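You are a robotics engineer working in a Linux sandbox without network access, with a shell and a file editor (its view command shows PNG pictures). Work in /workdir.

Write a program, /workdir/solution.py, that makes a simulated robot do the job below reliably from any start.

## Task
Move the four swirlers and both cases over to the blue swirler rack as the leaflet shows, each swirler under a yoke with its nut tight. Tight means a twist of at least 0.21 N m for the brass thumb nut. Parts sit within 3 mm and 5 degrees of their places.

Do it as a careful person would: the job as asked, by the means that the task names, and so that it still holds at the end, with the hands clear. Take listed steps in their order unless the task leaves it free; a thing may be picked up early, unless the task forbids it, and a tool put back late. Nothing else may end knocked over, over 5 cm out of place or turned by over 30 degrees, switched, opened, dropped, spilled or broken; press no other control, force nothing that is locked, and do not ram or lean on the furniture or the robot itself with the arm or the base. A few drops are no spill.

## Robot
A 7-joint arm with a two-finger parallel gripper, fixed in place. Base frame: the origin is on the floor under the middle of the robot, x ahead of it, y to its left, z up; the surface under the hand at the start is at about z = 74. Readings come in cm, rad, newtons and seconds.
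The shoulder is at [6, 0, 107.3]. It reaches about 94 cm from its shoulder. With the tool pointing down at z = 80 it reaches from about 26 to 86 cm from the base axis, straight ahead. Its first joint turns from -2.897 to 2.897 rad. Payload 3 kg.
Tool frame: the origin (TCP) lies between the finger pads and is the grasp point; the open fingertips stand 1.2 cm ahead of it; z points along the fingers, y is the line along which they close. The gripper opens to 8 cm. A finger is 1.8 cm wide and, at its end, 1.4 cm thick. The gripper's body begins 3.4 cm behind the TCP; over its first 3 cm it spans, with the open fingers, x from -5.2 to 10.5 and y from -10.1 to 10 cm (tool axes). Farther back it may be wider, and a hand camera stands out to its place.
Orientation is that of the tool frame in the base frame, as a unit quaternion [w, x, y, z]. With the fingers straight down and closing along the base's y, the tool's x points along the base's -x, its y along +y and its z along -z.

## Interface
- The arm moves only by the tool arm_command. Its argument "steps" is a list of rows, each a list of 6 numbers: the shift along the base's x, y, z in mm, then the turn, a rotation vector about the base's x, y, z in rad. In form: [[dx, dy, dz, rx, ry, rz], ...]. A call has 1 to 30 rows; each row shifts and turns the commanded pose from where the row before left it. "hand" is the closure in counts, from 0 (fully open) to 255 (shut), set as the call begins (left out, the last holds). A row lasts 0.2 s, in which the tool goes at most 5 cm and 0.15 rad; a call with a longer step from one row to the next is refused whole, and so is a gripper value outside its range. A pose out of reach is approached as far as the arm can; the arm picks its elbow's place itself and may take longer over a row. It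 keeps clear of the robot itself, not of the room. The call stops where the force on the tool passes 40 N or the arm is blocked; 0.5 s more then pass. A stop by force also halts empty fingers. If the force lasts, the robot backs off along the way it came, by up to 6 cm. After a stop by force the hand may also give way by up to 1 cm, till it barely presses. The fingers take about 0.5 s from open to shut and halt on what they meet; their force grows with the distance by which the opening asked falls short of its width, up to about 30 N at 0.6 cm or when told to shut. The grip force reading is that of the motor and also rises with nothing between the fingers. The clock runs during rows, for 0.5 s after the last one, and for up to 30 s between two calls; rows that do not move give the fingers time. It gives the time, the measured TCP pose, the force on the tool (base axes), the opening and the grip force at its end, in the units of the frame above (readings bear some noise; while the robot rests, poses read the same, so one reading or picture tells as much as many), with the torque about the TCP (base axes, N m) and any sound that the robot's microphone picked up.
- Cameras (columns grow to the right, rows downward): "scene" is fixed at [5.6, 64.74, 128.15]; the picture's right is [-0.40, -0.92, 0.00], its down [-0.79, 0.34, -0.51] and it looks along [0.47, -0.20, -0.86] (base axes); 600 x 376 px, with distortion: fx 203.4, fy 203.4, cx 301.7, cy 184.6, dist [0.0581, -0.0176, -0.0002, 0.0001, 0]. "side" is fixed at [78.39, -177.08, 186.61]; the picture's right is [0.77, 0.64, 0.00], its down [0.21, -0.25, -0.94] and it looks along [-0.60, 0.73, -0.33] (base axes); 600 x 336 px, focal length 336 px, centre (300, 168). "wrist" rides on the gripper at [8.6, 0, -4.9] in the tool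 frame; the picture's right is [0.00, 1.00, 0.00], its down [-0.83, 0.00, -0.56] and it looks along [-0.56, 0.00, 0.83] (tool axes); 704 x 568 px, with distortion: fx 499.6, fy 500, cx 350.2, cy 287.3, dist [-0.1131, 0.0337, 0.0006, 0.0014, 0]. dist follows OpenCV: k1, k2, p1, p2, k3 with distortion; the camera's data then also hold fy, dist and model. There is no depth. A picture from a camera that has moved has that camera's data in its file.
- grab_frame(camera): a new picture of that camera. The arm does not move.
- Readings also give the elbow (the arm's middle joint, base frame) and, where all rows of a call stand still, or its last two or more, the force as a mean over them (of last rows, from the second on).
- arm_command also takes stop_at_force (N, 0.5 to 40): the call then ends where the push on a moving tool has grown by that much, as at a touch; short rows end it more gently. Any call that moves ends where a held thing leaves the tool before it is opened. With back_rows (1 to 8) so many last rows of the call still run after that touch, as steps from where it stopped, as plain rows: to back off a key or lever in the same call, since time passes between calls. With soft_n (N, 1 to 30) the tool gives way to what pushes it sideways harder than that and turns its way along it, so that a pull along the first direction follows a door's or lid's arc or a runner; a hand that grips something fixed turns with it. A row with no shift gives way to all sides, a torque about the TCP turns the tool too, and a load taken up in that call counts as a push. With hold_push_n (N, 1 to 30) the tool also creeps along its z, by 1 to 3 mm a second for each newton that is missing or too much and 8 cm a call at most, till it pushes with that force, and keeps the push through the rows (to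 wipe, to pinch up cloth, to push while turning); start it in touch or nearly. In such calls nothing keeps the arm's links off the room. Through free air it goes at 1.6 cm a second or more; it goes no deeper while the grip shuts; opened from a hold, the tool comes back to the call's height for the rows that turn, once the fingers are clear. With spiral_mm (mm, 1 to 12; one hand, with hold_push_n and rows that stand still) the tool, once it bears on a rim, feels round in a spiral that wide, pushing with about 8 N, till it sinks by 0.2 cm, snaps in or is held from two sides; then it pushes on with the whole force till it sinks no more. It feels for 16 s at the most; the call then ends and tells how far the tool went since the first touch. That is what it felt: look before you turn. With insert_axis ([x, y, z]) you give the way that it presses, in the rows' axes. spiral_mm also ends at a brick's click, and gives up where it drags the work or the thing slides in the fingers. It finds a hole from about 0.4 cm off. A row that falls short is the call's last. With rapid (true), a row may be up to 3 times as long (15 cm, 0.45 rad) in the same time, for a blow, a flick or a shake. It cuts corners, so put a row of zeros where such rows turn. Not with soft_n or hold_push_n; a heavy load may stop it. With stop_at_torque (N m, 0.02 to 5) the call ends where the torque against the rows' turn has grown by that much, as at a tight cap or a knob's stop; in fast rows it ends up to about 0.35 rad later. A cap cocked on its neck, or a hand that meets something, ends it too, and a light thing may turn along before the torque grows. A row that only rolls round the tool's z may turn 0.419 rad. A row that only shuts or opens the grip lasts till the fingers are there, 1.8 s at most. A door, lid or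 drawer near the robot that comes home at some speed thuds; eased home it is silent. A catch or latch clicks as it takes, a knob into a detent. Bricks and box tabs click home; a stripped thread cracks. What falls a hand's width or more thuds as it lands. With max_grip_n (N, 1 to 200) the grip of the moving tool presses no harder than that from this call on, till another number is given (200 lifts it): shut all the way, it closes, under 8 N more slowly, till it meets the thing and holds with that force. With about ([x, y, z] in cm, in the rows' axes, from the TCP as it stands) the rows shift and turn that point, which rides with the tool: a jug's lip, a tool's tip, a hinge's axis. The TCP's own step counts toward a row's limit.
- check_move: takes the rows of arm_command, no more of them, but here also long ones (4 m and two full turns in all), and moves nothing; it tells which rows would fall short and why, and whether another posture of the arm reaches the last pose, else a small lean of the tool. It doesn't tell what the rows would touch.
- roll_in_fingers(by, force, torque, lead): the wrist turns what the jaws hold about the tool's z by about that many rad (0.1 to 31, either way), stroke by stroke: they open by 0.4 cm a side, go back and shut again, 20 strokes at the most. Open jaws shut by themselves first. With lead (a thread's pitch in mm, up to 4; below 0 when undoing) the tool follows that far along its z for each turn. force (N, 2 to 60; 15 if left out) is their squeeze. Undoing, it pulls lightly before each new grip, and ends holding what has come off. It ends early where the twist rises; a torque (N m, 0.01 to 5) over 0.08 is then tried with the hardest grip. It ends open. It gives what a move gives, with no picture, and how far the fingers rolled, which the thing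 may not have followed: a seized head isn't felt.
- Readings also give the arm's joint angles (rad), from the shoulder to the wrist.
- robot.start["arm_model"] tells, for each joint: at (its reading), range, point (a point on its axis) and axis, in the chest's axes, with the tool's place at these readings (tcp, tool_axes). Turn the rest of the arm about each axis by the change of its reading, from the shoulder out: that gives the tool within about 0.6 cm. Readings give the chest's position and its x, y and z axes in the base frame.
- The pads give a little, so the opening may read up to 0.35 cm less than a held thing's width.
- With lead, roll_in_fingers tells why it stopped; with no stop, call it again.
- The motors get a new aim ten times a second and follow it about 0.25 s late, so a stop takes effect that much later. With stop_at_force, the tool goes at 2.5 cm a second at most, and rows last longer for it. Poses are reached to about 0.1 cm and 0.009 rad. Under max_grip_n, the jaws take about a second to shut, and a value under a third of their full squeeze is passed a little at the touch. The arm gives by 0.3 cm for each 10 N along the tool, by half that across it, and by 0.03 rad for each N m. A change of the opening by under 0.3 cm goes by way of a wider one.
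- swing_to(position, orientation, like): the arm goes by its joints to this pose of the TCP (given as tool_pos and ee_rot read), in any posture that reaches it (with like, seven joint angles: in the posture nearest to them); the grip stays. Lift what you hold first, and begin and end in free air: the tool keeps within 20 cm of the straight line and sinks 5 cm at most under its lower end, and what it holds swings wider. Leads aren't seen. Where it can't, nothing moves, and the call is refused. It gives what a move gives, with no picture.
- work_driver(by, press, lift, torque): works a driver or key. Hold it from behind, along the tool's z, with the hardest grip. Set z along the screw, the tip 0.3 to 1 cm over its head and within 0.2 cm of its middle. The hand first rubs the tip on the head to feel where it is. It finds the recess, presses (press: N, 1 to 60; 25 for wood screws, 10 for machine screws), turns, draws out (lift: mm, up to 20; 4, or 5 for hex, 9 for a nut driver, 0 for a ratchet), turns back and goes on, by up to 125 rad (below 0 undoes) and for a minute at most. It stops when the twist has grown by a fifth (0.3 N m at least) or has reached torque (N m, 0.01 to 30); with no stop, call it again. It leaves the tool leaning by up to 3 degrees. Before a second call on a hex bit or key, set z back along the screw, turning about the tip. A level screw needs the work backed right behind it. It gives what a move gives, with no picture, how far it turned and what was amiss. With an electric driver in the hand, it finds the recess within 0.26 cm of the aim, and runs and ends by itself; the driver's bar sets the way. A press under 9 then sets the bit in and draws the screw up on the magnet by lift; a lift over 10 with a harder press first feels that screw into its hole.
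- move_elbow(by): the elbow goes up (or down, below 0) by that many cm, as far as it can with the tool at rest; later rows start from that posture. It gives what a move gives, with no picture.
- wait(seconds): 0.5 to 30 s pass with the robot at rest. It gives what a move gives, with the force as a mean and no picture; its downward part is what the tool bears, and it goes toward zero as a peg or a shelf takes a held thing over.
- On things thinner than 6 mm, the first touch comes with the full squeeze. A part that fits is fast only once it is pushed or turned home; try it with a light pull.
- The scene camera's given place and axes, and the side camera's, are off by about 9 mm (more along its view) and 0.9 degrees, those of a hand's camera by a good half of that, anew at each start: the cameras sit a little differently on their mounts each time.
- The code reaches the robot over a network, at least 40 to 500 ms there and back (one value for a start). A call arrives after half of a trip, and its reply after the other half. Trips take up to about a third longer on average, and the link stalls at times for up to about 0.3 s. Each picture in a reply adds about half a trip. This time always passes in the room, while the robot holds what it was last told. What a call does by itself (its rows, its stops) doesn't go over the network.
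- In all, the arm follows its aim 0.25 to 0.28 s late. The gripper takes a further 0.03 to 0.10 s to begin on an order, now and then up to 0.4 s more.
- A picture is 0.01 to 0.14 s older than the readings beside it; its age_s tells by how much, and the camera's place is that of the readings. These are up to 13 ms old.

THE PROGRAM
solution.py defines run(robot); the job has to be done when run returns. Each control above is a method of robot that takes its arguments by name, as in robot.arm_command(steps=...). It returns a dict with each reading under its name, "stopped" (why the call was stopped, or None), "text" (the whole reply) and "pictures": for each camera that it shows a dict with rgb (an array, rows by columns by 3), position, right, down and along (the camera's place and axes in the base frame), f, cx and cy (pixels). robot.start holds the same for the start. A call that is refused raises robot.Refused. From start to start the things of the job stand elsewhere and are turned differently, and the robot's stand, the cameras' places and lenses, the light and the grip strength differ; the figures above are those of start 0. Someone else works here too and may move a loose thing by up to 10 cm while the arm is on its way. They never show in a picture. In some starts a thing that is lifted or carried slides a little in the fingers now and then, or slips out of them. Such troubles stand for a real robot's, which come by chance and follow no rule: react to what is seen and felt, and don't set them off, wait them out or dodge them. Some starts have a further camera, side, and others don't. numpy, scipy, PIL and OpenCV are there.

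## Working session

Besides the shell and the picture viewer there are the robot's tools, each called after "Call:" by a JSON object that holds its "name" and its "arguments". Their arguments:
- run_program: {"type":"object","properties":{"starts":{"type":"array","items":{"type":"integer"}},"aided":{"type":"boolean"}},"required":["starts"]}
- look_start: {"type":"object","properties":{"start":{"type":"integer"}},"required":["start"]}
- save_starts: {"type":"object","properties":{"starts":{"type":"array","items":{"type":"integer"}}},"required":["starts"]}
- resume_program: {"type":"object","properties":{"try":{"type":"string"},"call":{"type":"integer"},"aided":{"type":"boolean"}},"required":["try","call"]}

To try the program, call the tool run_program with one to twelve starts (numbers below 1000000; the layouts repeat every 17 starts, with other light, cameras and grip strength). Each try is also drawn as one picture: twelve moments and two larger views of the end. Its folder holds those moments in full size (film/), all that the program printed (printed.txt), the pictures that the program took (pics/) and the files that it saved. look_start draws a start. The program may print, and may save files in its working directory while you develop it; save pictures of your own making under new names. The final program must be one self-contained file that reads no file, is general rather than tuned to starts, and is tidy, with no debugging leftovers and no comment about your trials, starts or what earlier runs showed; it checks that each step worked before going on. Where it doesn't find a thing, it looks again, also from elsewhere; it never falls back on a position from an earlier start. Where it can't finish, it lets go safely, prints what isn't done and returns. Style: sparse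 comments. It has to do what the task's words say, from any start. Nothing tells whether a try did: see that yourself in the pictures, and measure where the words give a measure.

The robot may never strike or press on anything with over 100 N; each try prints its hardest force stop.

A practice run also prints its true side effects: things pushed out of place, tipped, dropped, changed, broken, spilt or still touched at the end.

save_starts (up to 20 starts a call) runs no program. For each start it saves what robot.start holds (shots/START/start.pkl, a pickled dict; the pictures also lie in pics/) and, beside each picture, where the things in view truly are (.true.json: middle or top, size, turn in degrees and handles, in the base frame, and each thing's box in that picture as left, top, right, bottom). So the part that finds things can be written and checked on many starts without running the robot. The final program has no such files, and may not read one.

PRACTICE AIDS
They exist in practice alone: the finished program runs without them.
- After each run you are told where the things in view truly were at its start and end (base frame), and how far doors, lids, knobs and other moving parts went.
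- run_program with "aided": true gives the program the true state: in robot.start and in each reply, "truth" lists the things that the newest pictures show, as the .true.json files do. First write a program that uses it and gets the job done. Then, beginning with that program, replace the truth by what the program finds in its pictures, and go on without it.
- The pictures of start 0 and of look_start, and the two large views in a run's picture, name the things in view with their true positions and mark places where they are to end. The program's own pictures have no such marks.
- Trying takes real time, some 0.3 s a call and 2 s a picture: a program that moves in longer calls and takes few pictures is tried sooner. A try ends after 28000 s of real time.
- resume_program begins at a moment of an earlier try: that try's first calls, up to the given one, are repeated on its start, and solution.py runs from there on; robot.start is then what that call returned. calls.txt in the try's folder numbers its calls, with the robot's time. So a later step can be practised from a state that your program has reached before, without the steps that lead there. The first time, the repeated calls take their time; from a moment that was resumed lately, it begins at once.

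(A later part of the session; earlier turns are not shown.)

```bash
cd /workdir && cat src/d_scene.py
```

```text
# ---------------------------------------------------------------- the scene

FIELD = (58, 28)
SURE = 0.55
PAD = 0.3
# How freely a held part may have shifted and turned, in the tool's axes.
CLOSING = np.array([0.1, 0.08, 0.02, 0.01, 0.015, 0.08])
SLIDING = np.array([0.05, 0.04, 0.1, 0.01, 0.015, 0.08])
SWINGING = np.array([0.25, 0.05, 0.3, 0.03, 0.3, 0.15])


class Scene:
    """What is known of the table: the rack, the parts and what stands in the way."""

    def __init__(self, rack, shots):
        self.rack, self.frame = Body(RACK, rack), rack @ level(0, 2)
        self.parts, self.pots = [], []
        front = apply(rack, lattice(span(-25, 25, 1), span(-14, -8, 1), [0]))
        self.table = np.median(np.concatenate([sample(shot.rgb, shot.project(front))[in_view(shot, front, ())]
                                               for shot in shots]), axis=0)
        self.cells = apply(self.frame, lattice(*(span(-half, half, 1) for half in FIELD), [0]))
        self.bare = np.zeros(len(self.cells), bool)
        shifts = lattice(span(-4, 4, 0.2), span(-1, 1, 0.2), [0]) @ rack[:3, :3].T
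        leaflet = search(shots[0], LEAFLET, [rack @ pose((0, 10.3, 4.1), (1.082, 0, 0))], shifts)[1]
        self.leaflet = Body(LEAFLET_ROOM, fit(shots, LEAFLET, leaflet, 0.3 * ON_TABLE, reach=0.5))
        self.backdrop = Body(BACKDROP, rack)
        self.fixed = [self.rack, self.leaflet, self.backdrop, Body(PEDESTAL, np.eye(4))]

    @property
    def z(self):
        return self.frame[2, 3]

    @property
    def plan(self):
        return np.float32(self.bare).reshape(2 * FIELD[0] + 1, -1)

    def bodies(self, but=None):
        return [body for body in self.fixed + self.pots + self.parts if body is not but]

    def found(self):
        return [part for part in self.parts if part.score]

    def screens(self, part):
        """The bodies that may hide some of the part."""
        return self.fixed[:3] + [p for p in self.found() if p is not part and apart(p.T, part.T) < 14]

    def exposed(self, part, tool):
        """The share of a part that no other body hides from the hand camera at a tool pose."""
        return np.mean(~hidden(part.points[::5], apply(tool, CAMERA), self.screens(part)))

    def loose(self, kind):
        return [part for part in self.found() if part.kind == kind and not part.placed]

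    def neighbours(self, part):
        return [other for kind in COUNTS for other in self.loose(kind) if 0 < apart(other.T, part.T) < 22]

    def stands(self, part):
        """Whether a part stands upright on the table."""
        return tilt_of(part.T) < 0.1 and abs(part.points[:, 2].max() - self.z - part.shape.high[2]) < 0.3

    def missing(self, kind):
        return COUNTS[kind] - sum(part.kind == kind for part in self.found())

    def move_rack(self, T):
        for part in self.parts:
            if part.placed:
                part.T = T @ inv(self.rack.T) @ part.T
        self.rack.T = T

    def note(self, shot):
        """Takes in the rack's place and the bare table from a new picture."""
        shot.tints = shot.colours(self.table)
        self.bare |= sample(shot.tints["table"] * shot.free, shot.project(self.cells)) > 0.9
        rack, count = fit_rack(shot, self.rack.T, (0.6, 0.3, 0.12))
        if count >= 4:
            self.move_rack(rack)
        elif (rack := match_rack(shot, self.z, 0.2)) is not None:
            self.move_rack(rack)

    def rate(self, shot, part, T):
        return likeness(shot, shot.tints[part.kind], part.shape, T, self.screens(part))

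    def track(self, shot, part):
        """Follows a part that lies near its last place; its score falls to 0 if it isn't there."""
        yaws = [0] if part.kind in ROUND and tilt_of(part.T) < 0.1 else span(-0.15, 0.15, 0.05)
        guess = search(shot, part.shape, [nudged(part.T, turn=yaw * UP) for yaw in yaws], square(1, 0.2))[1]
        fits = [fit([shot], part.shape, T, ON_TABLE, others=self.screens(part)) for T in (part.T, guess)]
        score, T = max(((self.rate(shot, part, T)[0], T) for T in fits), key=lambda rated: rated[0])
        part.T, part.score = (T, score) if score > 0.8 * SURE else (part.T, 0.0)

    def gone(self, shot, part):
        """Whether the picture shows bare table where a part was; the part then counts as lost."""
        score, seen = self.rate(shot, part, part.T)
        if seen > 0.45 and score < 0.12:
            inside = apply(part.T, part.shape.inside)
            pixels = shot.project(inside[in_view(shot, inside, self.screens(part))])
            if sample(shot.tints["table"], pixels).mean() > 0.3:
                part.score = 0.0
        return not part.score

    def in_place(self, shot, part, place):
        """Whether the picture shows a part at a place in the rack's frame; the part then counts as placed."""
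        home = self.rack.T @ place
        T = fit([shot], part.shape, home, 0.2 * ON_TABLE, others=self.screens(part), reach=0.2)
        score = self.rate(shot, part, T)[0]
        part.place = None
        if score > 0.4 and apart(T, home) < 0.3 and norm(turn_between(T, home)) < 0.08:
            part.T, part.score, part.place = T, score, place
        dev("confirm", score, apart(T, home), part=part)
        return part.placed

    def track_held(self, shot, part, spread):
        """Follows a part that may have slid or swung in the fingers."""
        pads = shot.tool @ level(z=PAD)

        def best(xs, zs, pitches, spread):
            yaws = span(-0.18, 0.18, 0.03) if part.kind == "yoke" else [0]
            poses = [pads @ pose(turn=turn) @ inv(pads) @ part.T for turn in lattice([0], pitches, yaws)]
            guess = search(shot, part.shape, poses, lattice(xs, [0], zs) @ pads[:3, :3].T, 0.2)[1]
            fits = [fit([shot], part.shape, part.T, spread, pads, start=T) for T in (part.T, guess)]
            rated = [(self.rate(shot, part, T), T) for T in fits]
            return max((((score - 0.4) * seen, score, T) for (score, seen), T in rated), key=lambda found: found[0])

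        found = best(span(-0.15, 0.15, 0.15), span(-0.15, 0.6, 0.15), [0], spread)
        if found[1] < 0.72 and spread is not CLOSING:
            other = best(span(-0.75, 0.75, 0.15), span(-0.6, 1.05, 0.15), span(-0.56, 0.56, 0.07), SWINGING)
            if other[0] > 1.2 * max(found[0], 0) and other[1] > max(found[1] + 0.05, 0.65):
                found = other
        _, part.score, part.T = found

    def discover(self, shot, kind):
        """Adds the parts of a kind that the picture shows standing on the table."""
        shape = SHAPES[kind]
        colour = shot.tints[kind] * shot.free * (1 - self.leaflet.silhouette(shot))
        yaws = [0] if kind in ROUND else np.arange(0, np.pi, np.pi / 30)
        for _, spot in spots(shot, colour, shape, self.frame, FIELD):
            for shifts in (square(1.25, 0.25) if shape.high[2] < 2 else square(2.7, 0.3), square(3.9, 0.3)):
                cost, T = search(shot, shape, [level(*spot, yaw) for yaw in yaws], shifts)
                if cost < 0.7:
                    T = fit([shot], shape, T, ON_TABLE)
                    score, seen = likeness(shot, shot.tints[kind], shape, T, self.fixed[:3])
                    self.admit(Body(shape, T, kind, score * min(seen + 0.1, 1)), [shot])
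                    if score > 0.75:
                        break

    def review(self, shots, near):
        """Follows the loose parts near a point; those that the pictures fail to show count as lost."""
        for part in [part for part in self.found() if not part.placed and norm(part.middle - near) < 16]:
            ratings = [self.rate(shot, part, part.T) for shot in shots]
            if max([score for score, seen in ratings if seen > 0.7], default=1) < SURE:
                self.track(shots[np.argmax(ratings, axis=0)[1]], part)

    def evidence(self, shot, kind):
        """1 where a picture has a kind's colour and nothing known explains that, -1 where it clearly lacks it."""
        def covered(bodies):
            mask = np.max([body.silhouette(shot) for body in [self.leaflet, *self.pots, *bodies]], axis=0)
            return cv2.dilate(mask, np.ones((5, 5), np.uint8))

        alike = [part for part in self.found() if part.kind == kind or {part.kind, kind} <= GREY]
        colour = cv2.morphologyEx(shot.tints[kind], cv2.MORPH_CLOSE, np.ones((9, 9), np.uint8))
        return np.float32(shot.free * np.where(colour, 1 - 0.75 * covered(alike), covered(self.found()) - 1.0))

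    def locate(self, shots, kind, near):
        """Adds a part that has fallen near a point, however it lies, from pictures taken all round it."""
        shape, axes = SHAPES[kind], (span(-15, 15, 0.3), span(-15, 15, 0.3), span(-0.6, 12, 0.3))
        cells = lattice(*axes) + [*near[:2], self.z]
        taken = np.min([body.distance(cells, 0) for body in self.fixed + self.pots + self.found()]
                       + [cells[:, 2] - self.z], axis=0) < -0.1
        table = cv2.morphologyEx(np.pad(self.plan, 13), cv2.MORPH_CLOSE, np.ones((25, 25), np.uint8))
        on_table = sample(table, (apply(inv(self.frame), cells)[:, :2] + FIELD + 13)[:, ::-1])
        worth = np.mean([sample(self.evidence(shot, kind), shot.project(cells)) for shot in shots], axis=0)
        worth = (np.minimum(worth, on_table) - 3 * taken).reshape([len(axis) for axis in axes])
        best = Body(shape, pose(near), kind)
        for T in itertools.islice(fill(cells, worth, shape), 25):
            best = max(best, self.settle(shots, Body(shape, T, kind)), key=lambda part: part.score)
            if best.score > 0.8:
                break
        dev("locate", len(shots), best.score, part=best)
        self.admit(best, shots)

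    def settle(self, shots, part):
        """Fits a roughly known part to several pictures, and rates it."""
        def rating(T):
            scores, seen = np.transpose([self.rate(shot, part, T) for shot in shots])
            return scores @ seen / max(seen.sum(), 1.5)

        if part.kind not in ROUND and tilt_of(part.T) > 1.9:
            part.T = part.T @ pose(2 * part.shape.middle, (np.pi, 0, 0))
        for reach in (0.6, 0.3):
            part.T = fit(shots, part.shape, part.T, ANYHOW, pose(part.middle), self.screens(part), reach)
            if part.kind in LETTERING:
                part.T = read_off(shots, part, np.eye(3))
        if part.kind in ROUND:
            part.T = part.T @ level(yaw=np.arctan2(part.T[2, 1], part.T[2, 0]))
        if tilt_of(part.T) < 0.3 and part.T[2, 3] < self.z + 1:
            flat = level(*part.middle[:2], self.z, yaw_of(part.T))
            flat = fit(shots, part.shape, flat, ON_TABLE, others=self.screens(part), reach=0.4)
            if self.stands(part) or rating(flat) > rating(part.T):
                part.T = flat
        gap = min(part.points[:, 2].min() - self.z, *(body.distance(part.points).min() for body in self.screens(part)))
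        part.score = rating(part.T) * (gap < 1.5)
        return part

    def admit(self, new, shots):
        """Takes in a part that is seen surely enough, in place of a lost one or of those that it overlaps."""
        if new.score <= SURE or any(apart(pot.T, new.T) < 4.5 for pot in self.pots):
            return
        if new.kind in LETTERING:
            new.T = read_off(shots, new, [UP])
        same = [part for part in self.parts if part.kind == new.kind]
        rivals = [part for part in self.found() if part.distance(apply(new.T, new.shape.inside), 0).min() < -0.2]
        if not rivals and len(same) == COUNTS[new.kind]:
            rivals = [min(same, key=lambda part: (part.placed, part.score, apart(part.T, new.T)))]
        if all(new.score > part.score and not part.placed for part in rivals):
            self.parts = [part for part in self.parts if part not in rivals] + [new]

    def discover_pots(self, shot):
        for score, spot in spots(shot, shot.tints["pot"] * shot.free, POT_FOOT, self.frame, FIELD):
            around = sample(shot.tints["table"], shot.project(spot + rim(0, 0, 0, 0, 6.5, 0, 1)[0])).mean()
            if score > 0.6 and around > 0.45 and all(body.distance(spot[None] + UP) > 3 for body in self.bodies()):
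                self.pots.append(Body(POT, pose(spot)))

    def clearings(self, part, shun=None):
        """Places on the bare table with room round them, the roomiest and handiest first."""
        cells = self.cells[cv2.blur(self.plan, (11, 11), borderType=cv2.BORDER_CONSTANT).ravel() > 0.85]
        room = np.min([body.distance(cells + 0.5 * UP, 12) for body in self.bodies(part)], axis=0)
        worth = (np.minimum(room, 9) - 0.2 * abs(norm(cells[:, :2] - SHOULDER[:2], axis=1) - 55)
                 - 0.05 * norm(cells - part.middle, axis=1))
        if shun:
            worth += np.minimum(norm(cells - shun.middle, axis=1), 28)
        found = []
        for cell in cells[np.argsort(-worth)]:
            if len(found) < 6 and all(norm(cell - other) > 5 for other in found):
                found.append(cell)
        return found
```

```bash
cd /workdir && cat src/f_job.py
```

```text
# ---------------------------------------------------------------- the job

# How far each part travels from first meeting its seat until it is home.
DEPTHS = {"swirler": 1.0, "yoke": 3.2, "nut": STUD_Z - THREAD_Z, "pin case": 1.0, "target case": 1.0}
# Views of the rack: x of the point looked at, yaw, lean, distance. Views of the table: x, y, lean.
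RACK_VIEWS = ((6, 0, -0.25, 21), (4, 0.8, 0, 22), (-2, 0.5, 0.45, 24), (2, -0.3, 0.45, 24), (-4, -0.8, 0.1, 22),
              (-6, 0, -0.25, 21))
TABLE_VIEWS = ((-35, 3, 0), (-33, -9, 0.3), (0, -10, 0.3), (29, -9, 0.3), (33, 3, 0))
# Views round a spot: yaw, lean.
SPOT_VIEWS = ((0, 0.5), (1.3, 0), (0, -0.15), (-1.3, 0), (-0.7, 0.25), (0.7, 0.25), (2.2, 0.15))
# The hand's swing to either side on a nut, and the twists to try on it in N m, all over the 0.21 asked for.
SWING, TWISTS = 0.6, (0.32, 0.32, 0.3, 0.28, 0.26, 0.25, 0.24, 0.23)


def facing(point, yaw, lean, distance):
    """The tool pose from which the hand camera looks at a point."""
    T = tool_pose((0, 0, 0), yaw, (0, lean))
    return nudged(T, point - apply(T, CAMERA + distance * np.array([-0.5, 0, 0.866])))


class Job:
    def __init__(self, robot):
        self.robot, self.arm = robot, Arm(robot)
        self.mount, self.scene = np.eye(4), None
        self.part = self.grip = self.held = None

    @property
    def ahead(self):
        return yaw_of(self.scene.rack.T) + QUARTER

    def look(self):
        picture = self.robot.grab_frame(camera="wrist")["pictures"]["wrist"]
        shot = Shot(picture, self.mount, self.arm.tool, self.arm.opening)
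        if self.scene:
            self.scene.note(shot)
        return shot

    def dropped(self):
        """Whether the held part is gone; it then counts as lost, somewhere below the hand."""
        part = self.part
        if not part or self.arm.opening > 0.6:
            return False
        part.T, part.score, self.part = self.arm.tool @ self.held, 0.0, None
        part.T[2, 3] -= part.points[:, 2].min() - self.scene.z
        return True

    def check(self, stopped):
        """Raises Trouble if the held part is gone or a move was cut short."""
        if self.dropped():
            raise Trouble("a part slipped out of the fingers")
        if stopped:
            raise Trouble(stopped.split(": ")[-1].split(";")[0])

    def way_to(self, goal, opening=None):
        if not self.part:
            return route(self.scene, self.arm.aim, goal, opening)
        load = apply(self.held, self.part.shape.creases[::2, 0])
        least = clear_above(apply(self.arm.aim, load), self.arm.aim) - 0.2
        lifts = [nudged(self.arm.aim, (least + more) * UP) for more in range(5)]
        free = gaps(np.array([apply(T, load) for T in lifts]), self.scene.bodies(self.part)) > 0.5
        way = route(self.scene, lifts[free.argmax()], goal, self.arm.opening, load, self.part)
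        return way and [lifts[free.argmax()]] + way

    def go(self, goal, opening=None, **options):
        way = self.way_to(goal, opening)
        if way is None or not self.arm.reaches(*way):
            raise Trouble("there is no clear way for the arm")
        options.update({"speed": 16} if self.part else {"hand": closure(opening)})
        for stage in stages(self.scene, [self.arm.aim] + way):
            self.mind_forearm(stage[0])
            self.check(self.arm.move(*stage, **options))

    def mind_forearm(self, goal):
        """Raises the elbow while the forearm would have less room on the way to a goal than was planned."""
        tools = np.array(path(self.arm.aim, goal)[1])
        usual = posture(tools)[2]
        planned = min(link_room(self.scene, tools, likely_twists(tools)).min(), 2)
        for _ in range(8):
            gap = link_room(self.scene, tools, [usual + self.arm.twist - usual[0]]).min()
            if gap > planned - 0.3 or not self.arm.raise_elbow():
                return
            dev("elbow", planned, gap, usual[0], self.arm.twist)

    def gets_to(self, goal, opening=None):
        with suppress(Trouble):
            self.go(goal, opening)
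            return True
        return False

    def home(self, roll=0.0, height=34, lean=0.0):
        front = bearing(apply(self.scene.rack.T, (0, -8, 0)))
        return from_polar(45, front, self.scene.z + height, 0, 0, lean) @ level(yaw=-roll)

    def rest(self):
        """Takes the empty hand up in front of the rack, as upright as the arm's posture allows."""
        for _ in range(10):
            stands = itertools.product((0, to_polar(self.arm.aim)[3]), ((34, 0), (24, -0.35), (24, -0.6)))
            if any(self.gets_to(self.home(roll, *stand), self.arm.opening) for roll, stand in stands):
                return
            if self.arm.tool[2, 3] > self.scene.z + 20:
                return
            self.arm.move(nudged(self.arm.aim, 4 * UP), stop_at_force=8)
        raise Trouble("the hand could not be raised")

    def relax(self):
        """Gives a cramped arm its usual posture again."""
        if self.arm.cramped:
            dev("relax", self.arm.reading["joint angles"])
            self.rest()
            dev("raised", self.arm.reading["joint angles"], to_polar(self.arm.tool))
            self.arm.swing(self.home())
            dev("relaxed", self.arm.reading["joint angles"], self.arm.reading["stopped"])

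    def visit(self, views):
        """Pictures from those of the views that can be reached."""
        for view in views:
            while spare_reach([view])[0] < 0.5 and to_polar(view)[0] > 50:
                view = from_polar(*to_polar(view) - np.eye(6)[0])
            if spare_reach([view])[0] > 0 and np.min(room(self.scene, [view], 8)) > 1.5:
                self.relax()
                if self.gets_to(view, 8):
                    yield self.look()

    # ------------------------------------------------------------ finding things

    def find_rack(self):
        guesses = [guess for picture in self.robot.start["pictures"].values() for guess in rack_guesses(Shot(picture))]
        stands = [(np.clip(norm(place[:2] - SHOULDER[:2]) - 7, 32, 52), bearing(place))
                  for _, place in sorted(guesses, key=lambda guess: -guess[0])[:2]]
        for radius, around in stands + [(38, around) for around in (0, 0.4, 0.8, 1.2, 1.6, -0.4, -0.8, -1.2, -1.6)]:
            self.check(self.arm.move(from_polar(radius, around, TABLE_Z + 28, 0, 0, 0), arc=True, hand=0))
            shots = [self.look()]
            rack = match_rack(shots[0], TABLE_Z, 0.6)
            if rack is None:
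                continue
            for x, yaw, lean, distance in RACK_VIEWS:
                view = facing(apply(rack, (x, 0, 2.75)), yaw_of(rack) + QUARTER + yaw, lean, distance)
                self.check(self.arm.move(view))
                shots.append(self.look())
            if found := calibrate(shots, rack):
                self.mount, self.scene = found[0], Scene(found[1], shots)
                return
            self.check(self.arm.move(nudged(self.arm.aim, 12 * UP)))
        raise Trouble("the rack was not found, or not seen well enough")

    def table_views(self, yaw=0.0):
        return [tool_pose(apply(self.scene.frame, (x + 15 * yaw, y - 2, 29)), self.ahead + yaw, (0, lean))
                for x, y, lean in TABLE_VIEWS]

    def survey(self):
        shots = list(self.visit(self.table_views()))
        for shot, kind in itertools.product(shots, COUNTS):
            self.scene.discover(shot, kind)
        for shot in shots:
            self.scene.discover_pots(shot)
        for kind in COUNTS:
            self.seek(kind)

    def circle(self, spot):
        """Looks from all sides at a spot near which missing parts may lie."""
        shots = []
        for shot in self.visit(facing(spot, bearing(spot) + yaw, lean, 27) for yaw, lean in SPOT_VIEWS):
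            shots.append(shot)
            if len(shots) == 3:
                self.scene.review(shots, spot)
            if len(shots) >= 3:
                for kind in filter(self.scene.missing, COUNTS):
                    self.scene.locate(shots, kind, spot)
                for seen, kind in itertools.product(shots if len(shots) == 3 else [shot], COUNTS):
                    if self.scene.missing(kind):
                        self.scene.discover(seen, kind)
                if not any(map(self.scene.missing, COUNTS)):
                    return

    def seek(self, kind):
        """Looks for missing parts of a kind: where they last were, then all over the table."""
        def leads():
            yield from [part.middle for part in scene.parts if part.kind == kind and not part.score]
            for yaw in (0.5, -0.5):
                patches = []
                for shot in self.visit(view for view in self.table_views(yaw) if scene.missing(kind)):
                    scene.discover(shot, kind)
                    dev("seek", kind, scene.missing(kind))
                    unexplained = np.float32(scene.evidence(shot, kind) > 0.5)
                    patches += spots(shot, unexplained, SHAPES[kind], scene.frame, FIELD)
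                yield from [spot for _, spot in sorted(patches, key=lambda patch: -patch[0])[:2]]

        scene = self.scene
        for spot in leads():
            if scene.missing(kind):
                self.circle(spot)

    def spot(self, part):
        """Tells whether a part and those round it still lie where they did, as far as they can be seen."""
        shot, before = self.look(), part.points
        if self.scene.exposed(part, self.arm.tool) > 0.5:
            self.scene.track(shot, part)
        gone = [other for other in self.scene.neighbours(part) if self.scene.gone(shot, other)]
        dev("spot", self.scene.exposed(part, self.arm.tool), part.score, norm(part.points - before, axis=1).max(), *["GONE " + other.kind for other in gone], part=part)
        return part.score > 0 and norm(part.points - before, axis=1).max() < 0.6 and not gone

    # ------------------------------------------------------------ handling parts

    def approach(self, part, tool, opening):
        """Brings the fingers to just over a part; tool is their goal in the part's frame."""
        def look_from(stand, **options):
            self.go(stand, opening, **options)
            if not self.spot(part):
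                raise Trouble(f"the {part.kind} or a part beside it is not where it was")

        view = lookout(self.scene, part, above(part, part.T @ tool), opening)
        if view is not None:
            look_from(view)
        look_from(above(part, part.T @ tool), stop_at_force=8)
        self.mind_forearm(part.T @ tool)

    def take(self, part, grip):
        self.approach(part, grip.tool, grip.opening)
        top = self.arm.aim
        stopped = self.arm.creep(part.T @ grip.tool, stop_at_force=6)
        if not stopped:
            self.arm.grip(0)
        dev("closed", self.arm.opening, self.arm.reading["gripper_force"], self.arm.reading["contact_force"])
        if stopped or abs(self.arm.opening - grip.width + 0.1) > 0.35:
            self.arm.grip(grip.opening)
            self.arm.move(top)
            part.score = 0.0
            raise Trouble(f"the fingers missed the {part.kind}")
        self.part, self.grip = part, grip
        self.held = nudged(grip.held, apply(inv(self.arm.tool), self.arm.aim[:3, 3]) * [1, 0, 1])
        self.gauge(CLOSING)

    def gauge(self, spread):
        """Measures how the held part sits in the fingers; returns how far it has moved in them."""
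        shot, part = self.look(), self.part
        part.T = shot.tool @ self.held
        before = part.points
        self.scene.track_held(shot, part, spread)
        self.held = inv(shot.tool) @ part.T
        dev("gauge", part.score, norm(part.points - before, axis=1).max(), part=part)
        return norm(part.points - before, axis=1).max()

    def put(self, base, place, depth):
        """Lowers the held part to its place in the frame of the body base, and lets go of it."""
        def over(height):
            return nudged(base.T @ place @ inv(self.held), height * UP)

        def height():
            return self.arm.tool[2, 3] - over(0)[2, 3]

        self.go(over(max(depth + 0.9, 1.3)))
        for _ in range(3):
            for _ in range(3):
                if self.gauge(SLIDING) < 0.3:
                    break
                self.check(self.arm.move(over(depth + 0.9), speed=6))
            self.check(self.arm.creep(over(depth + 0.3), 0.12))
            self.arm.creep(over(-0.35), 0.15, stop_at_force=5)
            dev("lowered", height(), (self.arm.tool - over(0))[:2, 3], self.arm.reading["contact_force"])
            for options in ({}, {"spiral_mm": 3}, {"spiral_mm": 4})[int(height() > depth - 0.1):]:
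                self.check(None)
                if height() > 0.25 and depth:
                    self.arm.press(**options)
                    dev("felt", options, height(), (self.arm.tool - over(0))[:2, 3], self.arm.reading["contact_force"])
            self.check(None)
            if height() < 0.25 or not depth:
                return self.release()
            self.check(self.arm.creep(nudged(self.arm.tool, (depth + 0.9 - height()) * UP), 0.4))
        raise Trouble(f"the {self.part.kind} would not go home")

    def release(self):
        part, self.part = self.part, None
        part.T = self.arm.tool @ self.held
        part.score = SURE if tilt_of(part.T) < 0.1 else 0.0
        self.arm.creep(self.arm.tool)
        self.arm.grip(self.grip.width + 0.8)
        self.check(self.arm.creep(above(part, self.arm.aim), 0.5))

    def draw_out(self, part):
        """Slides a part out of a corner under one fingertip; tells whether there was a way to try it."""
        for tool, shift in slides(self.scene, part):
            if self.arm.reaches(tool) and self.way_to(nudged(tool, UP), 8):
                break
        else:
            return False
        dev("draw", strain(self.scene, tool, 8, 1.5, part), to_polar(tool), shift)
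        tool = inv(part.T) @ tool
        self.approach(part, tool, 8)
        if self.arm.creep(nudged(part.T @ tool, -0.5 * UP), 0.1, stop_at_force=3):
            dev("pressed", (self.arm.tool - part.T @ tool)[:3, 3], self.arm.reading["contact_force"])
            self.arm.press()
            self.arm.creep(nudged(self.arm.aim, shift), 0.3, hold_push_n=5, insert_axis=[0, 0, -1])
            dev("drawn", self.arm.reading["contact_force"], self.arm.reading["stopped"])
            part.T = nudged(part.T, shift)
        self.check(self.arm.creep(nudged(self.arm.aim, 1.3 * UP), 0.4))
        self.spot(part)
        return True

    def make_room(self, part):
        """Moves the nearest of the other loose parts away from a part, if they are what is in the way."""
        others, cleared = self.scene.neighbours(part), copy.copy(self.scene)
        cleared.parts = [other for other in self.scene.parts if other not in others]
        if plans(cleared, part, [], cleared.clearings(part)) or cleared.stands(part) and any(slides(cleared, part)):
            for other in sorted(others, key=lambda other: apart(other.T, part.T)):
                cost, grip, end = self.plan(other, [], part)
                if cost < np.inf:
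                    self.take(other, grip)
                    return self.put(Body(None, end), np.eye(4), 0)
        raise Trouble(f"the {part.kind} is out of the hand's reach")

    def plan(self, part, goals, shun=None):
        for cost, grip, end in plans(self.scene, part, goals, self.scene.clearings(part, shun))[:8]:
            tool = part.T @ grip.tool
            if self.arm.reaches(tool, end @ inv(grip.held)) and self.way_to(above(part, tool), grip.opening):
                return cost, grip, end
        return np.inf, None, None

    def choose(self, goals):
        """The part that is easiest to move next, with the cost, grip and end of the move."""
        best = None
        parts = [part for kind in goals for part in self.scene.loose(kind)]
        fallen = [part for part in parts if not self.scene.stands(part)]
        for part in sorted(fallen or parts, key=lambda part: norm(part.middle - SHOULDER)):
            goal = self.scene.rack.T @ goals[part.kind]
            plan = (part, *self.plan(part, [goal] if part.kind in LETTERING else turns_of(part.kind, goal)))
            best = min(best or plan, plan, key=lambda plan: plan[1])
            if best[1] < 1:
                break
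        if best is None:
            raise Trouble(f"no further {' or '.join(goals)} was found")
        dev("plan", best[1], best[2] and to_polar(best[0].T @ best[2].tool), best[2] and best[2].width, part=best[0])
        return best

    def confirm(self, part, place):
        """Looks whether a part is in its place on the rack."""
        at = apply(self.scene.rack.T @ place, part.shape.middle)
        for shot in self.visit(facing(at, self.ahead + yaw, 0, 17) for yaw in (0, 0.5, -0.5)):
            if self.scene.in_place(shot, part, place):
                return
        part.score = 0.0
        raise Trouble(f"the {part.kind} is not seen in its place")

    def advance(self, goals):
        """Makes one move toward one of the goals; returns the part if that has brought it to its place."""
        for kind, place in goals.items():
            self.seek(kind)
            for part in self.scene.loose(kind):
                if Body(part.shape, self.scene.rack.T @ place).distance(part.points).max() < 0.25:
                    return part
        self.relax()
        part, cost, grip, end = self.choose(goals)
        if cost > (3.2 if self.scene.stands(part) and part.kind != "swirler" else 12) and self.draw_out(part):
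            return None
        if grip is None:
            return self.make_room(part)
        place = inv(self.scene.rack.T) @ end
        self.take(part, grip)
        if apart(place, goals[part.kind]) > 0.1:
            return self.put(Body(None, end), np.eye(4), 0)
        self.put(self.scene.rack, place, DEPTHS[part.kind])
        return part

    def bring(self, goals):
        """Brings one part to the place on the rack that goals gives for its kind."""
        troubles = []
        for _ in range(25):
            try:
                if part := self.advance(goals):
                    self.confirm(part, goals[part.kind])
                    return part
            except Trouble as trouble:
                dev("TROUBLE", str(trouble))
                troubles.append(str(trouble))
                if troubles.count(str(trouble)) > 3:
                    raise
                spot = np.r_[self.arm.tool[:2, 3], self.scene.z + 2]
                with suppress(Trouble):
                    self.put_aside()
                    if not any(map(self.scene.missing, goals)):
                        self.circle(spot)
        raise Trouble(f"no {' or '.join(goals)} could be brought to its place")

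    def put_aside(self):
        """Sets down what the fingers hold: on a free spot of the table if there is a way to one."""
        if not self.part:
            return
        self.held = self.grip.held
        for ends in stopovers(self.part, self.scene.clearings(self.part)) + [self.grip.origin]:
            cost, end = best_end(self.scene, self.part, self.grip, ends)
            if cost < np.inf and self.gets_to(nudged(end @ inv(self.held), 3 * UP)) or not self.part:
                break
        if self.part and not self.dropped():
            drop = apply(self.arm.aim @ self.held, self.part.shape.creases[:, 0])[:, 2].min() - self.scene.z
            self.arm.creep(nudged(self.arm.aim, -drop * UP), 0.3, stop_at_force=10)
            self.release()

    def tighten(self, nut, x):
        """Runs a nut down its stud, stroke by stroke, and twists it tight."""
        def at(swing, z=7.0):
            return tool_pose(apply(self.scene.rack.T, (x, POST_Y, z)), self.ahead + swing)

        def stroke(step, torque):
            arm.follow([arm.aim] + between(arm.aim, at(SWING), span(0, 1, 1 / 3)[1:]), hand=closure(3.6))
            if step < 0.1:
                arm.grip(0)
            stopped = arm.follow([at(-swing) for swing in span(-SWING, SWING, step)], hand=255, stop_at_torque=torque)
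            dev("stroke" if step > 0.1 else "twist", torque, to_polar(arm.tool)[3] - to_polar(at(SWING))[3], arm.opening, arm.reading["moment"][2], arm.force, stopped and stopped[:50])
            if abs(arm.opening - 2.7) > 0.35:
                raise Trouble("the nut is not between the fingers")
            return "torque" in (stopped or "")

        arm = self.arm
        self.go(at(SWING, 10), 3.8)
        try:
            self.check(arm.creep(at(SWING), 0.35, stop_at_force=6))
            seated = any(stroke(0.4, 0.12) for _ in range(60))
            if not (seated and any(stroke(0.045, twist) for twist in TWISTS)):
                raise Trouble("the nut did not come tight")
        finally:
            arm.grip(3.8)
            arm.creep(nudged(arm.aim, 3 * UP), 0.6)
        self.confirm(nut, level(x, POST_Y, YOKE_Z))

    def fasten(self, x):
        """Puts a nut on a stud and tightens it."""
        nut = self.bring({"nut": level(x, POST_Y, THREAD_Z)})
        try:
            self.tighten(nut, x)
        except Trouble as trouble:
            dev("TROUBLE", str(trouble))
            self.overview()
            self.tighten(nut, x)

    def overview(self):
        views = (facing(apply(self.scene.rack.T, (x, 0, 4)), self.ahead, 0.15, 26) for x in (-8, 8))
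        return list(self.visit(views))

    def inspect(self):
        """Looks whether every part has stayed in its place."""
        shots = self.overview()
        for part in self.scene.parts:
            place = part.place
            if not any(self.scene.in_place(shot, part, place) for shot in shots):
                self.confirm(part, place)

    def steps(self):
        """The leaflet's steps in their order, each with its name."""
        def case():
            del pockets[self.bring(pockets).kind]

        pockets = {kind: level(x, 0, PLATE_Z, QUARTER) for kind, x in POCKETS.items()}
        seats = list(enumerate(SEATS, 1))
        return ([("finding the rack", self.find_rack), ("finding the parts", self.survey)]
                + [(f"swirler {n}", partial(self.bring, {"swirler": level(x, 0, PLATE_Z)})) for n, x in seats]
                + [(f"yoke {n}", partial(self.bring, {"yoke": level(x, 0, POST_Z, QUARTER)})) for n, x in seats]
                + [(f"nut {n}", partial(self.fasten, x)) for n, x in seats]
                + [("case 1", case), ("case 2", case), ("the last check", self.inspect)])

    def withdraw(self):
        """Lets go, and takes the hand up and away from the work."""
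        if self.scene:
            self.put_aside()
            self.rest()


def run(robot):
    job = Job(robot)
    steps = job.steps()
    try:
        while steps:
            steps[0][1]()
            del steps[0]
    except (Trouble, robot.Refused) as trouble:
        print(f"Stopped: {trouble}. Not done: {', '.join(name for name, _ in steps)}.")
    else:
        print("All parts are in their places and the nuts are tight.")
    try:
        job.withdraw()
    except (Trouble, robot.Refused) as trouble:
        print(f"The hand is not clear of the work: {trouble}.")
```

```bash
cd /workdir && cat src/e_plan.py
```

```text
# ---------------------------------------------------------------- planning

def shell(xs, ys, zs, step):
    points = lattice(*(span(*ends, step) for ends in (xs, ys, zs)))
    return points[((points == points.min(0)) | (points == points.max(0))).any(1)]


HAND = np.r_[lattice(span(-2, 2, 0.6), span(-10.1, 10.1, 0.6), [-3.4]),
             shell((-2.2, 2.2), (-10.3, 10.3), (-12.6, -4.2), 1.3),
             shell((-5.3, -3), (-1.3, 1.3), (-8.4, -4.1), 0.9),
             shell((2, 9), (-1, 1), (-10.5, -7), 1.2),
             shell((4, 9), (-3, 3), (-15, -11), 2),
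             apply(pose(CAMERA, (0, -0.594, 0)), shell((-1.3, 1.3), (-1.7, 1.7), (-4.6, 0.2), 0.7))]
LEANS = span(-0.9, 0.9, 0.1)
UPPER_ARM, FOREARM, CRANK, LINK = 32.7, 39.3, 0.21, 5.3


def fingers(opening):
    return np.r_[finger(opening, -1), finger(opening, 1)]


def wrist(tools, twist=0.0):
    """The wrist's centre, and the centres of balls of radius LINK that cover the arm's last links."""
    at, along = tools[:, :3, 3], tools[:, :3, 2]
    angle = last_joint(tools, at - SHOULDER) + twist
    axis = np.sin(angle)[:, None] * tools[:, :3, 0] + np.cos(angle)[:, None] * tools[:, :3, 1]
    top = at - 20.7 * along
    centre = top + 8.8 * np.cross(axis, along)
    balls = [top + z * along for z in (7.7, 2, -4)] + [centre + y * axis for y in (0, 4, 7.5)] + [(top + centre) / 2]
    return centre, np.stack(balls, 1)


def posture(tools):
    """The arm's stretch and the wrist's bend and twist for each tool pose, with the elbow at its highest."""
    way, along = wrist(tools)[0] - SHOULDER, tools[:, :3, 2]
    stretch, ahead = norm(way, axis=1), unit(way * (1 - UP))
    corner = np.arccos(np.clip((FOREARM ** 2 + stretch ** 2 - UPPER_ARM ** 2) / (2 * FOREARM * stretch), -1, 1))
    slope = corner - np.arcsin(way[:, 2] / stretch) + CRANK
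    bend = np.arctan2(-along[:, 2], (along * ahead).sum(1)) - slope
    forearm = np.cos(slope)[:, None] * ahead - np.sin(slope)[:, None] * UP
    kink = norm(np.cross(forearm, along), axis=1)
    return stretch, bend, wrap(last_joint(tools, forearm) - last_joint(tools, way), np.pi) * kink / (kink + 0.12)


def spare_reach(tools):
    """How far each pose is from stretching or folding the arm fully, or bending the wrist back to its end."""
    stretch, bend, _ = posture(np.array(tools))
    return np.min([71.2 - stretch, stretch - 22, 5 * (bend + 0.55)], axis=0)


def likely_twists(tools):
    """The wrist's twists to allow for once the elbow has been raised."""
    usual = posture(tools)[2]
    return 0, usual - 0.15, usual + 0.15


def link_room(scene, tools, twists):
    """For each tool pose, the least gap round the arm's last links over some twists of the wrist."""
    balls = np.concatenate([wrist(np.array(tools), twist)[1] for twist in twists], axis=1)
    return np.min([body.distance(balls, 9).min(1) for body in scene.fixed[1:3] + scene.pots], axis=0) - LINK


def gaps(points, bodies):
    flat = points.reshape(-1, 3)
    middle, radius = flat.mean(0), norm(flat - flat.mean(0), axis=1).max()
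    near = [body for body in bodies if body.distance(middle[None], 0) < radius + 3]
    return np.min([body.distance(points, 3).min(1) for body in near] + [np.full(len(points), 3.0)], axis=0)


def room(scene, tools, opening, held=None, but=None):
    """For each tool pose, the gap round the fingers and the points that they hold, and that round the hand."""
    tools, bodies = np.array(tools), scene.bodies(but)
    tips = fingers(opening) if held is None else np.r_[fingers(opening), held]
    tips, hand = (points @ tools[:, :3, :3].transpose(0, 2, 1) + tools[:, None, :3, 3] for points in (tips, HAND))
    links = link_room(scene, tools, likely_twists(tools))
    return gaps(tips, bodies), np.min([gaps(hand, bodies), hand[..., 2].min(1) - scene.z, links], axis=0)


def strain(scene, tool, opening, rise, but=None):
    """How awkward it is to come down by rise to this pose; inf where it can't be done."""
    tools = [nudged(tool, z * UP) for z in span(0, rise, 2)]
    reach, roll = spare_reach(tools).min(), to_polar(tool)[3]
    if reach < 0 or not -1.9 < roll < 3.5:
        return np.inf
    tips, hand = np.min(room(scene, tools, opening, but=but), axis=1)
    if tips < 0.15 or hand < 0.35:
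        return np.inf
    return 0.1 * abs(roll) + 2.5 * max(1.4 - hand, 0) ** 2 + 2 * max(0.35 - tips, 0) + 0.3 * max(1.5 - reach, 0)


def holds(part):
    """Where a part may be held: cost, the point between the pads, the line they close along and the width there."""
    def across(yaw):
        return level(yaw=yaw)[:3, 1]

    tilt = tilt_of(part.T)
    if part.kind in ROUND:
        rings = [(0, 1.3 if 0.6 < tilt < 2 else 1.1, 2.8)] + [(3, -0.53, 1.6)] * bool(tilt > 2.5)
        if part.kind == "swirler":
            rings = [(0, 4.9, 2.6)] + [(1, 1.6, 4.8)] * bool(tilt > 0.6)
        ways = [(cost, (0, 0, z), across(yaw), width) for cost, z, width in rings for yaw in np.arange(12) * np.pi / 12]
    elif part.kind == "yoke":
        ways = [(0.4 * abs(yaw), (0, 0, 1.1), across(yaw), 3.8) for yaw in (0, -0.3, 0.3, -0.55, 0.55)]
        ways += [(0.17 * x, (side * x, 0, 1.1), across(0), width)
                 for x, width in ((3.05, 1.26), (POST_Y, 2)) for side in (-1, 1)]
        ways += [(0.2 * x, (side * x, side * y, 0.5), UP, 1.1)
                 for x, y in ((0, 1.6), (3, 0), (4.8, 0), (5.8, 0)) for side in (-1, 1)]
    else:
        z = 3.3 if tilt < 0.8 else 2.2
        ways = [(0.25 * abs(x), (x, 0, z), across(0), 4.4) for x in (0, -1.5, 1.5)]
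        ways += [(0.8 + 0.3 * abs(y), (0, y, z), across(QUARTER), 7) for y in ([0] if tilt < 0.8 else (-1, 1))]
        ways += [(0.5, (0, y, 1.9), UP, 3.8) for y in (-1.4, 1.4)]
    return [(cost, point, flip * line, width) for cost, point, line, width in ways for flip in (1, -1)]


class Grip:
    """A way to take a part: where it lay, the tool's pose on it, and its pose in the closed fingers."""

    def __init__(self, part, cost, tool, squared, width):
        self.cost, self.width, self.opening = cost, width, np.clip(width + 1.3, 2.8, 8)
        self.origin, self.tool, self.held = part.T, inv(part.T) @ tool, inv(squared) @ part.T

    def shallow(self):
        """The same grip with only the fingers' ends, for a nut that lies between higher things."""
        grip, back = copy.copy(self), level(z=0.7 + 0.29 * abs(self.held[2, 2]))
        grip.cost, grip.opening = self.cost + 2.5, self.width + 0.7
        grip.tool, grip.held = self.tool @ inv(back), back @ self.held
        return grip


def grips(part):
    found, foot = [], part.points[:, 2].min()
    for cost, point, line, width in holds(part):
        closing = part.T[:3, :3] @ line
        if abs(closing[2]) > (0.3 if part.kind in ROUND else 0.75):
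            continue
        yaw, slope = np.arctan2(-closing[0], closing[1]), np.arcsin(closing[2])
        frame = level(*apply(part.T, point), yaw) @ pose(turn=(slope, 0, 0))
        tips = fingers(max(width + 1.3, 2.8))
        for lean in LEANS:
            hand = pose(turn=(0, lean, 0)) @ DOWN @ level(z=-PAD)
            slant = (tilt_of(frame @ hand @ DOWN) + tilt_of(inv(part.T) @ frame @ hand @ DOWN)) / 2
            for side in (0, -0.07, 0.07, -0.14, 0.14) + (-0.3, 0.3, -0.5, 0.5) * (width < 2):
                tool = frame @ pose(turn=(side, 0, 0)) @ hand
                lift = max(foot + 0.2 - apply(tool, tips)[:, 2].min(), 0)
                if lift < (0.45 if part.kind == "yoke" else 0.75 if tilt_of(part.T) < 2 else 1.1):
                    found.append(Grip(part, cost + 1.5 * slant + 5 * abs(side),
                                      nudged(tool, lift * UP), nudged(frame @ hand, lift * UP), width))
                    if part.kind == "nut" and width > 2:
                        found.append(Grip(part, found[-1].cost, tool, frame @ hand, width).shallow())
    return sorted(found, key=lambda grip: grip.cost)


def clear_above(points, tool):
    """How far the tool must rise for its fingertips to be over some points."""
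    return points[:, 2].max() + 2.1 - tool[2, 3]


def above(part, tool):
    return nudged(tool, clear_above(part.points, tool) * UP)


def path(A, B, step=1.5):
    length = norm(B[:3, 3] - A[:3, 3]) + 12 * norm((to_polar(B) - to_polar(A))[3:])
    return length, between(A, B, span(0, 1, step / max(length, step)))


def passable(scene, A, B, opening, held=None, but=None, margin=1.1, arriving=False):
    """Whether the straight way is clear; it may be tight where it begins and, when arriving, where it ends."""
    length, tools = path(A, B)
    if spare_reach(tools).min() < min(spare_reach([A])[0], 0) - 0.1:
        return False
    first, last = np.min(room(scene, [A, B], opening, held, but), axis=0)
    slack = np.linspace(0, 0.08 * length, len(tools)) - 0.2
    need = np.minimum(np.minimum(first + slack, margin), max(last, 0.3) + slack[::-1] if arriving else np.inf)
    return all((np.min(room(scene, tools[i::4], opening, held, but), axis=0) > need[i::4]).all()
               for i in (2, 0, 1, 3) if i < len(tools))


def waypoints(scene, A, B, held):
    """Poses round both ends of a move and, for a carried part, round the rack."""
    def shifted(T, shifts):
        return [nudged(T, shift) for shift in shifts @ scene.rack.T[:3, :3].T if shift.any()]

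    found, into = [], inv(scene.rack.T)
    for T in (A, B):
        x, y, _ = (into @ T)[:3, 3]
        aside, forward = np.sign(x) * span(0, 12 * (y > 10), 6), np.unique([0, -4, min(-4 - y, 0)])
        found += shifted(T, lattice(aside, forward, (0, 3, 7, 13, 20)))
    if held is not None:
        points = apply(into @ B, held)
        side = np.sign((into @ A)[0, 3])
        x, y = side * (RACK.high[0] + 1.5 - (side * points[:, 0]).min()), RACK.low[1] - 1.5 - points[:, 1].max()
        heights = np.r_[np.array([clear_above(apply(B, held), B) - 0.2, 3, 5.2]) - points[:, 2].min(), 0, 1.2]
        pocket = side * POCKETS["target case"] - points[:, 0].mean()
        found += shifted(B, lattice((0, x, pocket), (0, y), heights)) + shifted(A, lattice((-7, 0, 7), (-7, 7), [0]))
    return found


def route(scene, A, B, opening, held=None, but=None):
    """The poses to pass on a clear way from A to B, or None. Carried parts stay low and beside the work."""
    poses = [A, B] + waypoints(scene, A, B, held)
    loads = np.array([apply(inv(scene.rack.T) @ T, np.zeros((1, 3)) if held is None else held) for T in poses])
    feet = np.c_[loads[..., :2].mean(1), loads[..., 2].min(1)]
    lengths = norm(feet[:, None] - feet, axis=2)
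    if held is not None:
        x, y, z = np.linspace(feet[:, None], feet, 25).T
        over_work = (abs(x) < RACK.high[0] + 2) & (y > RACK.low[1] - 2)
        lengths *= np.mean(1 + 0.25 * z + over_work * (1 + 0.25 * np.clip(z - 3, 0, 9) ** 2), axis=2)
    clearance = np.min(room(scene, poses, opening, held, but), axis=0) * (spare_reach(poses) > 0)
    for margin, toll in ((1.1, 5), (0.4, 5), (0.4, 1e4)):
        usable = np.r_[True, True, clearance[2:] > margin]
        costs, clear = (lengths + toll) * np.outer(usable, usable), set()
        for _ in range(250):
            onward, way = dijkstra(costs, indices=1, return_predecessors=True)[1], [0]
            if onward[0] < 0:
                break
            while way[-1] != 1:
                way.append(onward[way[-1]])
            for i, j in zip(way, way[1:]):
                if (i, j) not in clear and not passable(scene, poses[i], poses[j], opening, held, but, margin, j == 1):
                    costs[i, j] = costs[j, i] = 0
                    break
                clear.add((i, j))
            else:
                return [poses[i] for i in way[1:]]
    return None


def stages(scene, way):
    """Splits a way into runs, which are short where a badly placed forearm might meet something."""
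    runs = [[]]
    for A, B in zip(way, way[1:]):
        tools = path(A, B, 4.5)[1][1:]
        tight = link_room(scene, tools, (-0.75, 0, 0.75)) < 0.5
        for i, T in enumerate(tools):
            if tight[i]:
                runs.append([])
            if tight[i:i + 2].any() or T is tools[-1]:
                runs[-1].append(T)
    return [run for run in runs if run]


def lookout(scene, part, tool, opening):
    """A pose over the tool's, from which the hand camera has the part in view, or None."""
    def worth(T):
        x, y, z = apply(inv(T), part.middle) - CAMERA
        centred = abs(np.arctan2(-x, z) - 0.55) + abs(np.arctan2(y, z))
        return (min(np.min(room(scene, [T], opening)), 2) + 4 * min(scene.exposed(part, T), 0.85)
                - 2 * max(centred - 0.2, 0) - 0.08 * apart(T, tool))

    rise = max(scene.z + 9.5 - tool[2, 3], 4)
    shifts = lattice((0, -3, 3, -6, 6), (0, -3, -6), (rise, rise / 2)) @ scene.frame[:3, :3].T
    views = sorted((nudged(tool, shift) for shift in shifts), key=worth, reverse=True)
    return next((T for T in views if passable(scene, tool, T, opening)), None)


def best_end(scene, part, grip, ends):
    """(strain, pose) for the easiest of the poses in which the part might be left."""
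    best, opening = (np.inf, None), grip.width + 0.8
    tools = np.reshape(ends, (-1, 4, 4)) @ inv(grip.held)
    lowest = (tools[:, 2, :3] @ fingers(opening).T).min(1) + tools[:, 2, 3]
    tools = tools[(tools[:, 2, 2] < -0.55) & (lowest > scene.z + 0.05)]
    for roll, tool in sorted(((abs(to_polar(tool)[3]), tool) for tool in tools), key=lambda pair: pair[0]):
        if 0.1 * roll < best[0]:
            best = min(best, (strain(scene, tool, opening, 3, part), tool @ grip.held), key=lambda pair: pair[0])
    return best


def turns_of(kind, T):
    count = 16 if kind in ROUND else 2
    return [T @ level(yaw=2 * np.pi * i / count) for i in range(count)]


def stopovers(part, places):
    """Groups of poses on the bare table to leave a part in; one that has toppled may be righted in stages."""
    stances = [[level(yaw=yaw) for yaw in (0, -0.4, 0.4)]]
    axes = np.eye(3)[[0, 1] if part.kind in POCKETS else [1] if part.kind in ROUND else [0]]
    for tilt in (0.35, 1.15, 1.4) if part.kind == "yoke" else (0.35, 0.52, QUARTER, 1.83, 1.92, np.pi):
        if tilt_of(part.T) > max(tilt - 0.7, 0.6):
            leant = [pose(turn=tilt * axis) @ pose(-part.shape.middle) for axis in axes]
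            stances.append([level(z=0.15 - Body(part.shape, T).points[:, 2].min(), yaw=yaw) @ T
                            for T in leant for yaw in np.arange(8) * np.pi / 4])
    return [level(*place, bearing(place)) @ np.concatenate([turns_of(part.kind, T) for T in poses])
            for poses in stances for place in places]


def plans(scene, part, goals, places):
    """(cost, grip, end) for the best ways to bring the part to one of the goal poses, or else to a stopover."""
    found, detours = [], []
    for grip in grips(part):
        if len(found) >= 3 and grip.cost > min(plan[0] for plan in found):
            break
        tool = part.T @ grip.tool
        cost = grip.cost + strain(scene, tool, grip.opening, clear_above(part.points, tool))
        if cost < np.inf:
            more, end = best_end(scene, part, grip, goals * (grip.width > 2.2))
            if more < np.inf:
                found.append((cost + more, grip, end))
            else:
                detours.append((cost + 2, grip))
    groups = stopovers(part, places)
    for cost, grip in sorted(detours, key=lambda pair: pair[0]):
        for ends in groups:
            least = cost + 1.2 * tilt_of(ends[0])
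            if sum(plan[0] < least + 0.5 for plan in found) >= 4:
                break
            more, end = best_end(scene, part, grip, ends)
            if more < np.inf:
                found.append((least + more, grip, end))
                break
    return sorted(found, key=lambda plan: plan[0])


def presses(scene, part, heading):
    """Poses that put one tip of the open fingers on a part, best behind its middle lest it tip; the easiest first."""
    top, found = np.array([*part.middle[:2], part.points[:, 2].max()]), []
    if part.kind == "yoke":
        top += min((1.9 * side * part.T[:3, 0] for side in (-1, 1)), key=lambda way: way @ (top - SHOULDER))
    backs = {"nut": (0.4, 0.2, 0), "swirler": [1.0]}.get(part.kind, [0])
    for lean, side in sorted(lattice(LEANS[1:-1], (0, 0.08)), key=lambda slant: abs(slant) @ (1.5, 5)):
        least = 1.5 * abs(lean) + 5 * side
        if sum(cost < least for cost, _ in found) >= 10:
            break
        for yaw, tip in lattice(np.arange(48) * np.pi / 24, (-1, 1)):
            edge = level(-np.clip(6 * lean, -0.9, 0.9), 4.7 * tip, 1.2)
            centred = level(*top, yaw) @ pose(turn=(side * tip, 0, 0)) @ pose(turn=(0, lean, 0)) @ DOWN @ inv(edge)
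            for i, back in enumerate(backs):
                tool = nudged(centred, -back * heading)
                cost = least + i + strain(scene, tool, 8, 1.5, part)
                if cost < np.inf:
                    found.append((cost, tool))
                    break
    return [tool for _, tool in sorted(found, key=lambda press: press[0])]


def ways_out(scene, part):
    """Shifts over the table that give a part more room, the best first."""
    def worth(shift):
        there = np.array([[*(part.middle + shift)[:2], scene.z + 3]])
        return (sum(min(body.distance(there, 20)[0], 12) for body in (scene.rack, scene.backdrop))
                + min(2, *(body.distance(part.points + shift, 3).min() for body in scene.bodies(part)))
                - 0.25 * max(norm(there - SHOULDER), 65))

    shifts = [shift for length in (2, 4) for shift in rim(0, 0, 0, 0, length, 0, 2)[0]
              if scene.bare[norm((scene.cells - part.middle - shift)[:, :2], axis=1) < 4.5].mean() > 0.6
              and worth(shift) > worth(0) + 1]
    return sorted(shifts, key=worth, reverse=True)


def slides(scene, part):
    """(pose, shift) for sliding a part out of a tight spot under one fingertip, the easiest first."""
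    shifts = ways_out(scene, part)
    for tool in presses(scene, part, unit(shifts[0]))[:20] if shifts else ():
        load = apply(inv(tool), part.points)
        for shift in shifts:
            if passable(scene, tool, nudged(tool, shift), 8, load, part, 0.35):
                yield tool, shift
                break
```

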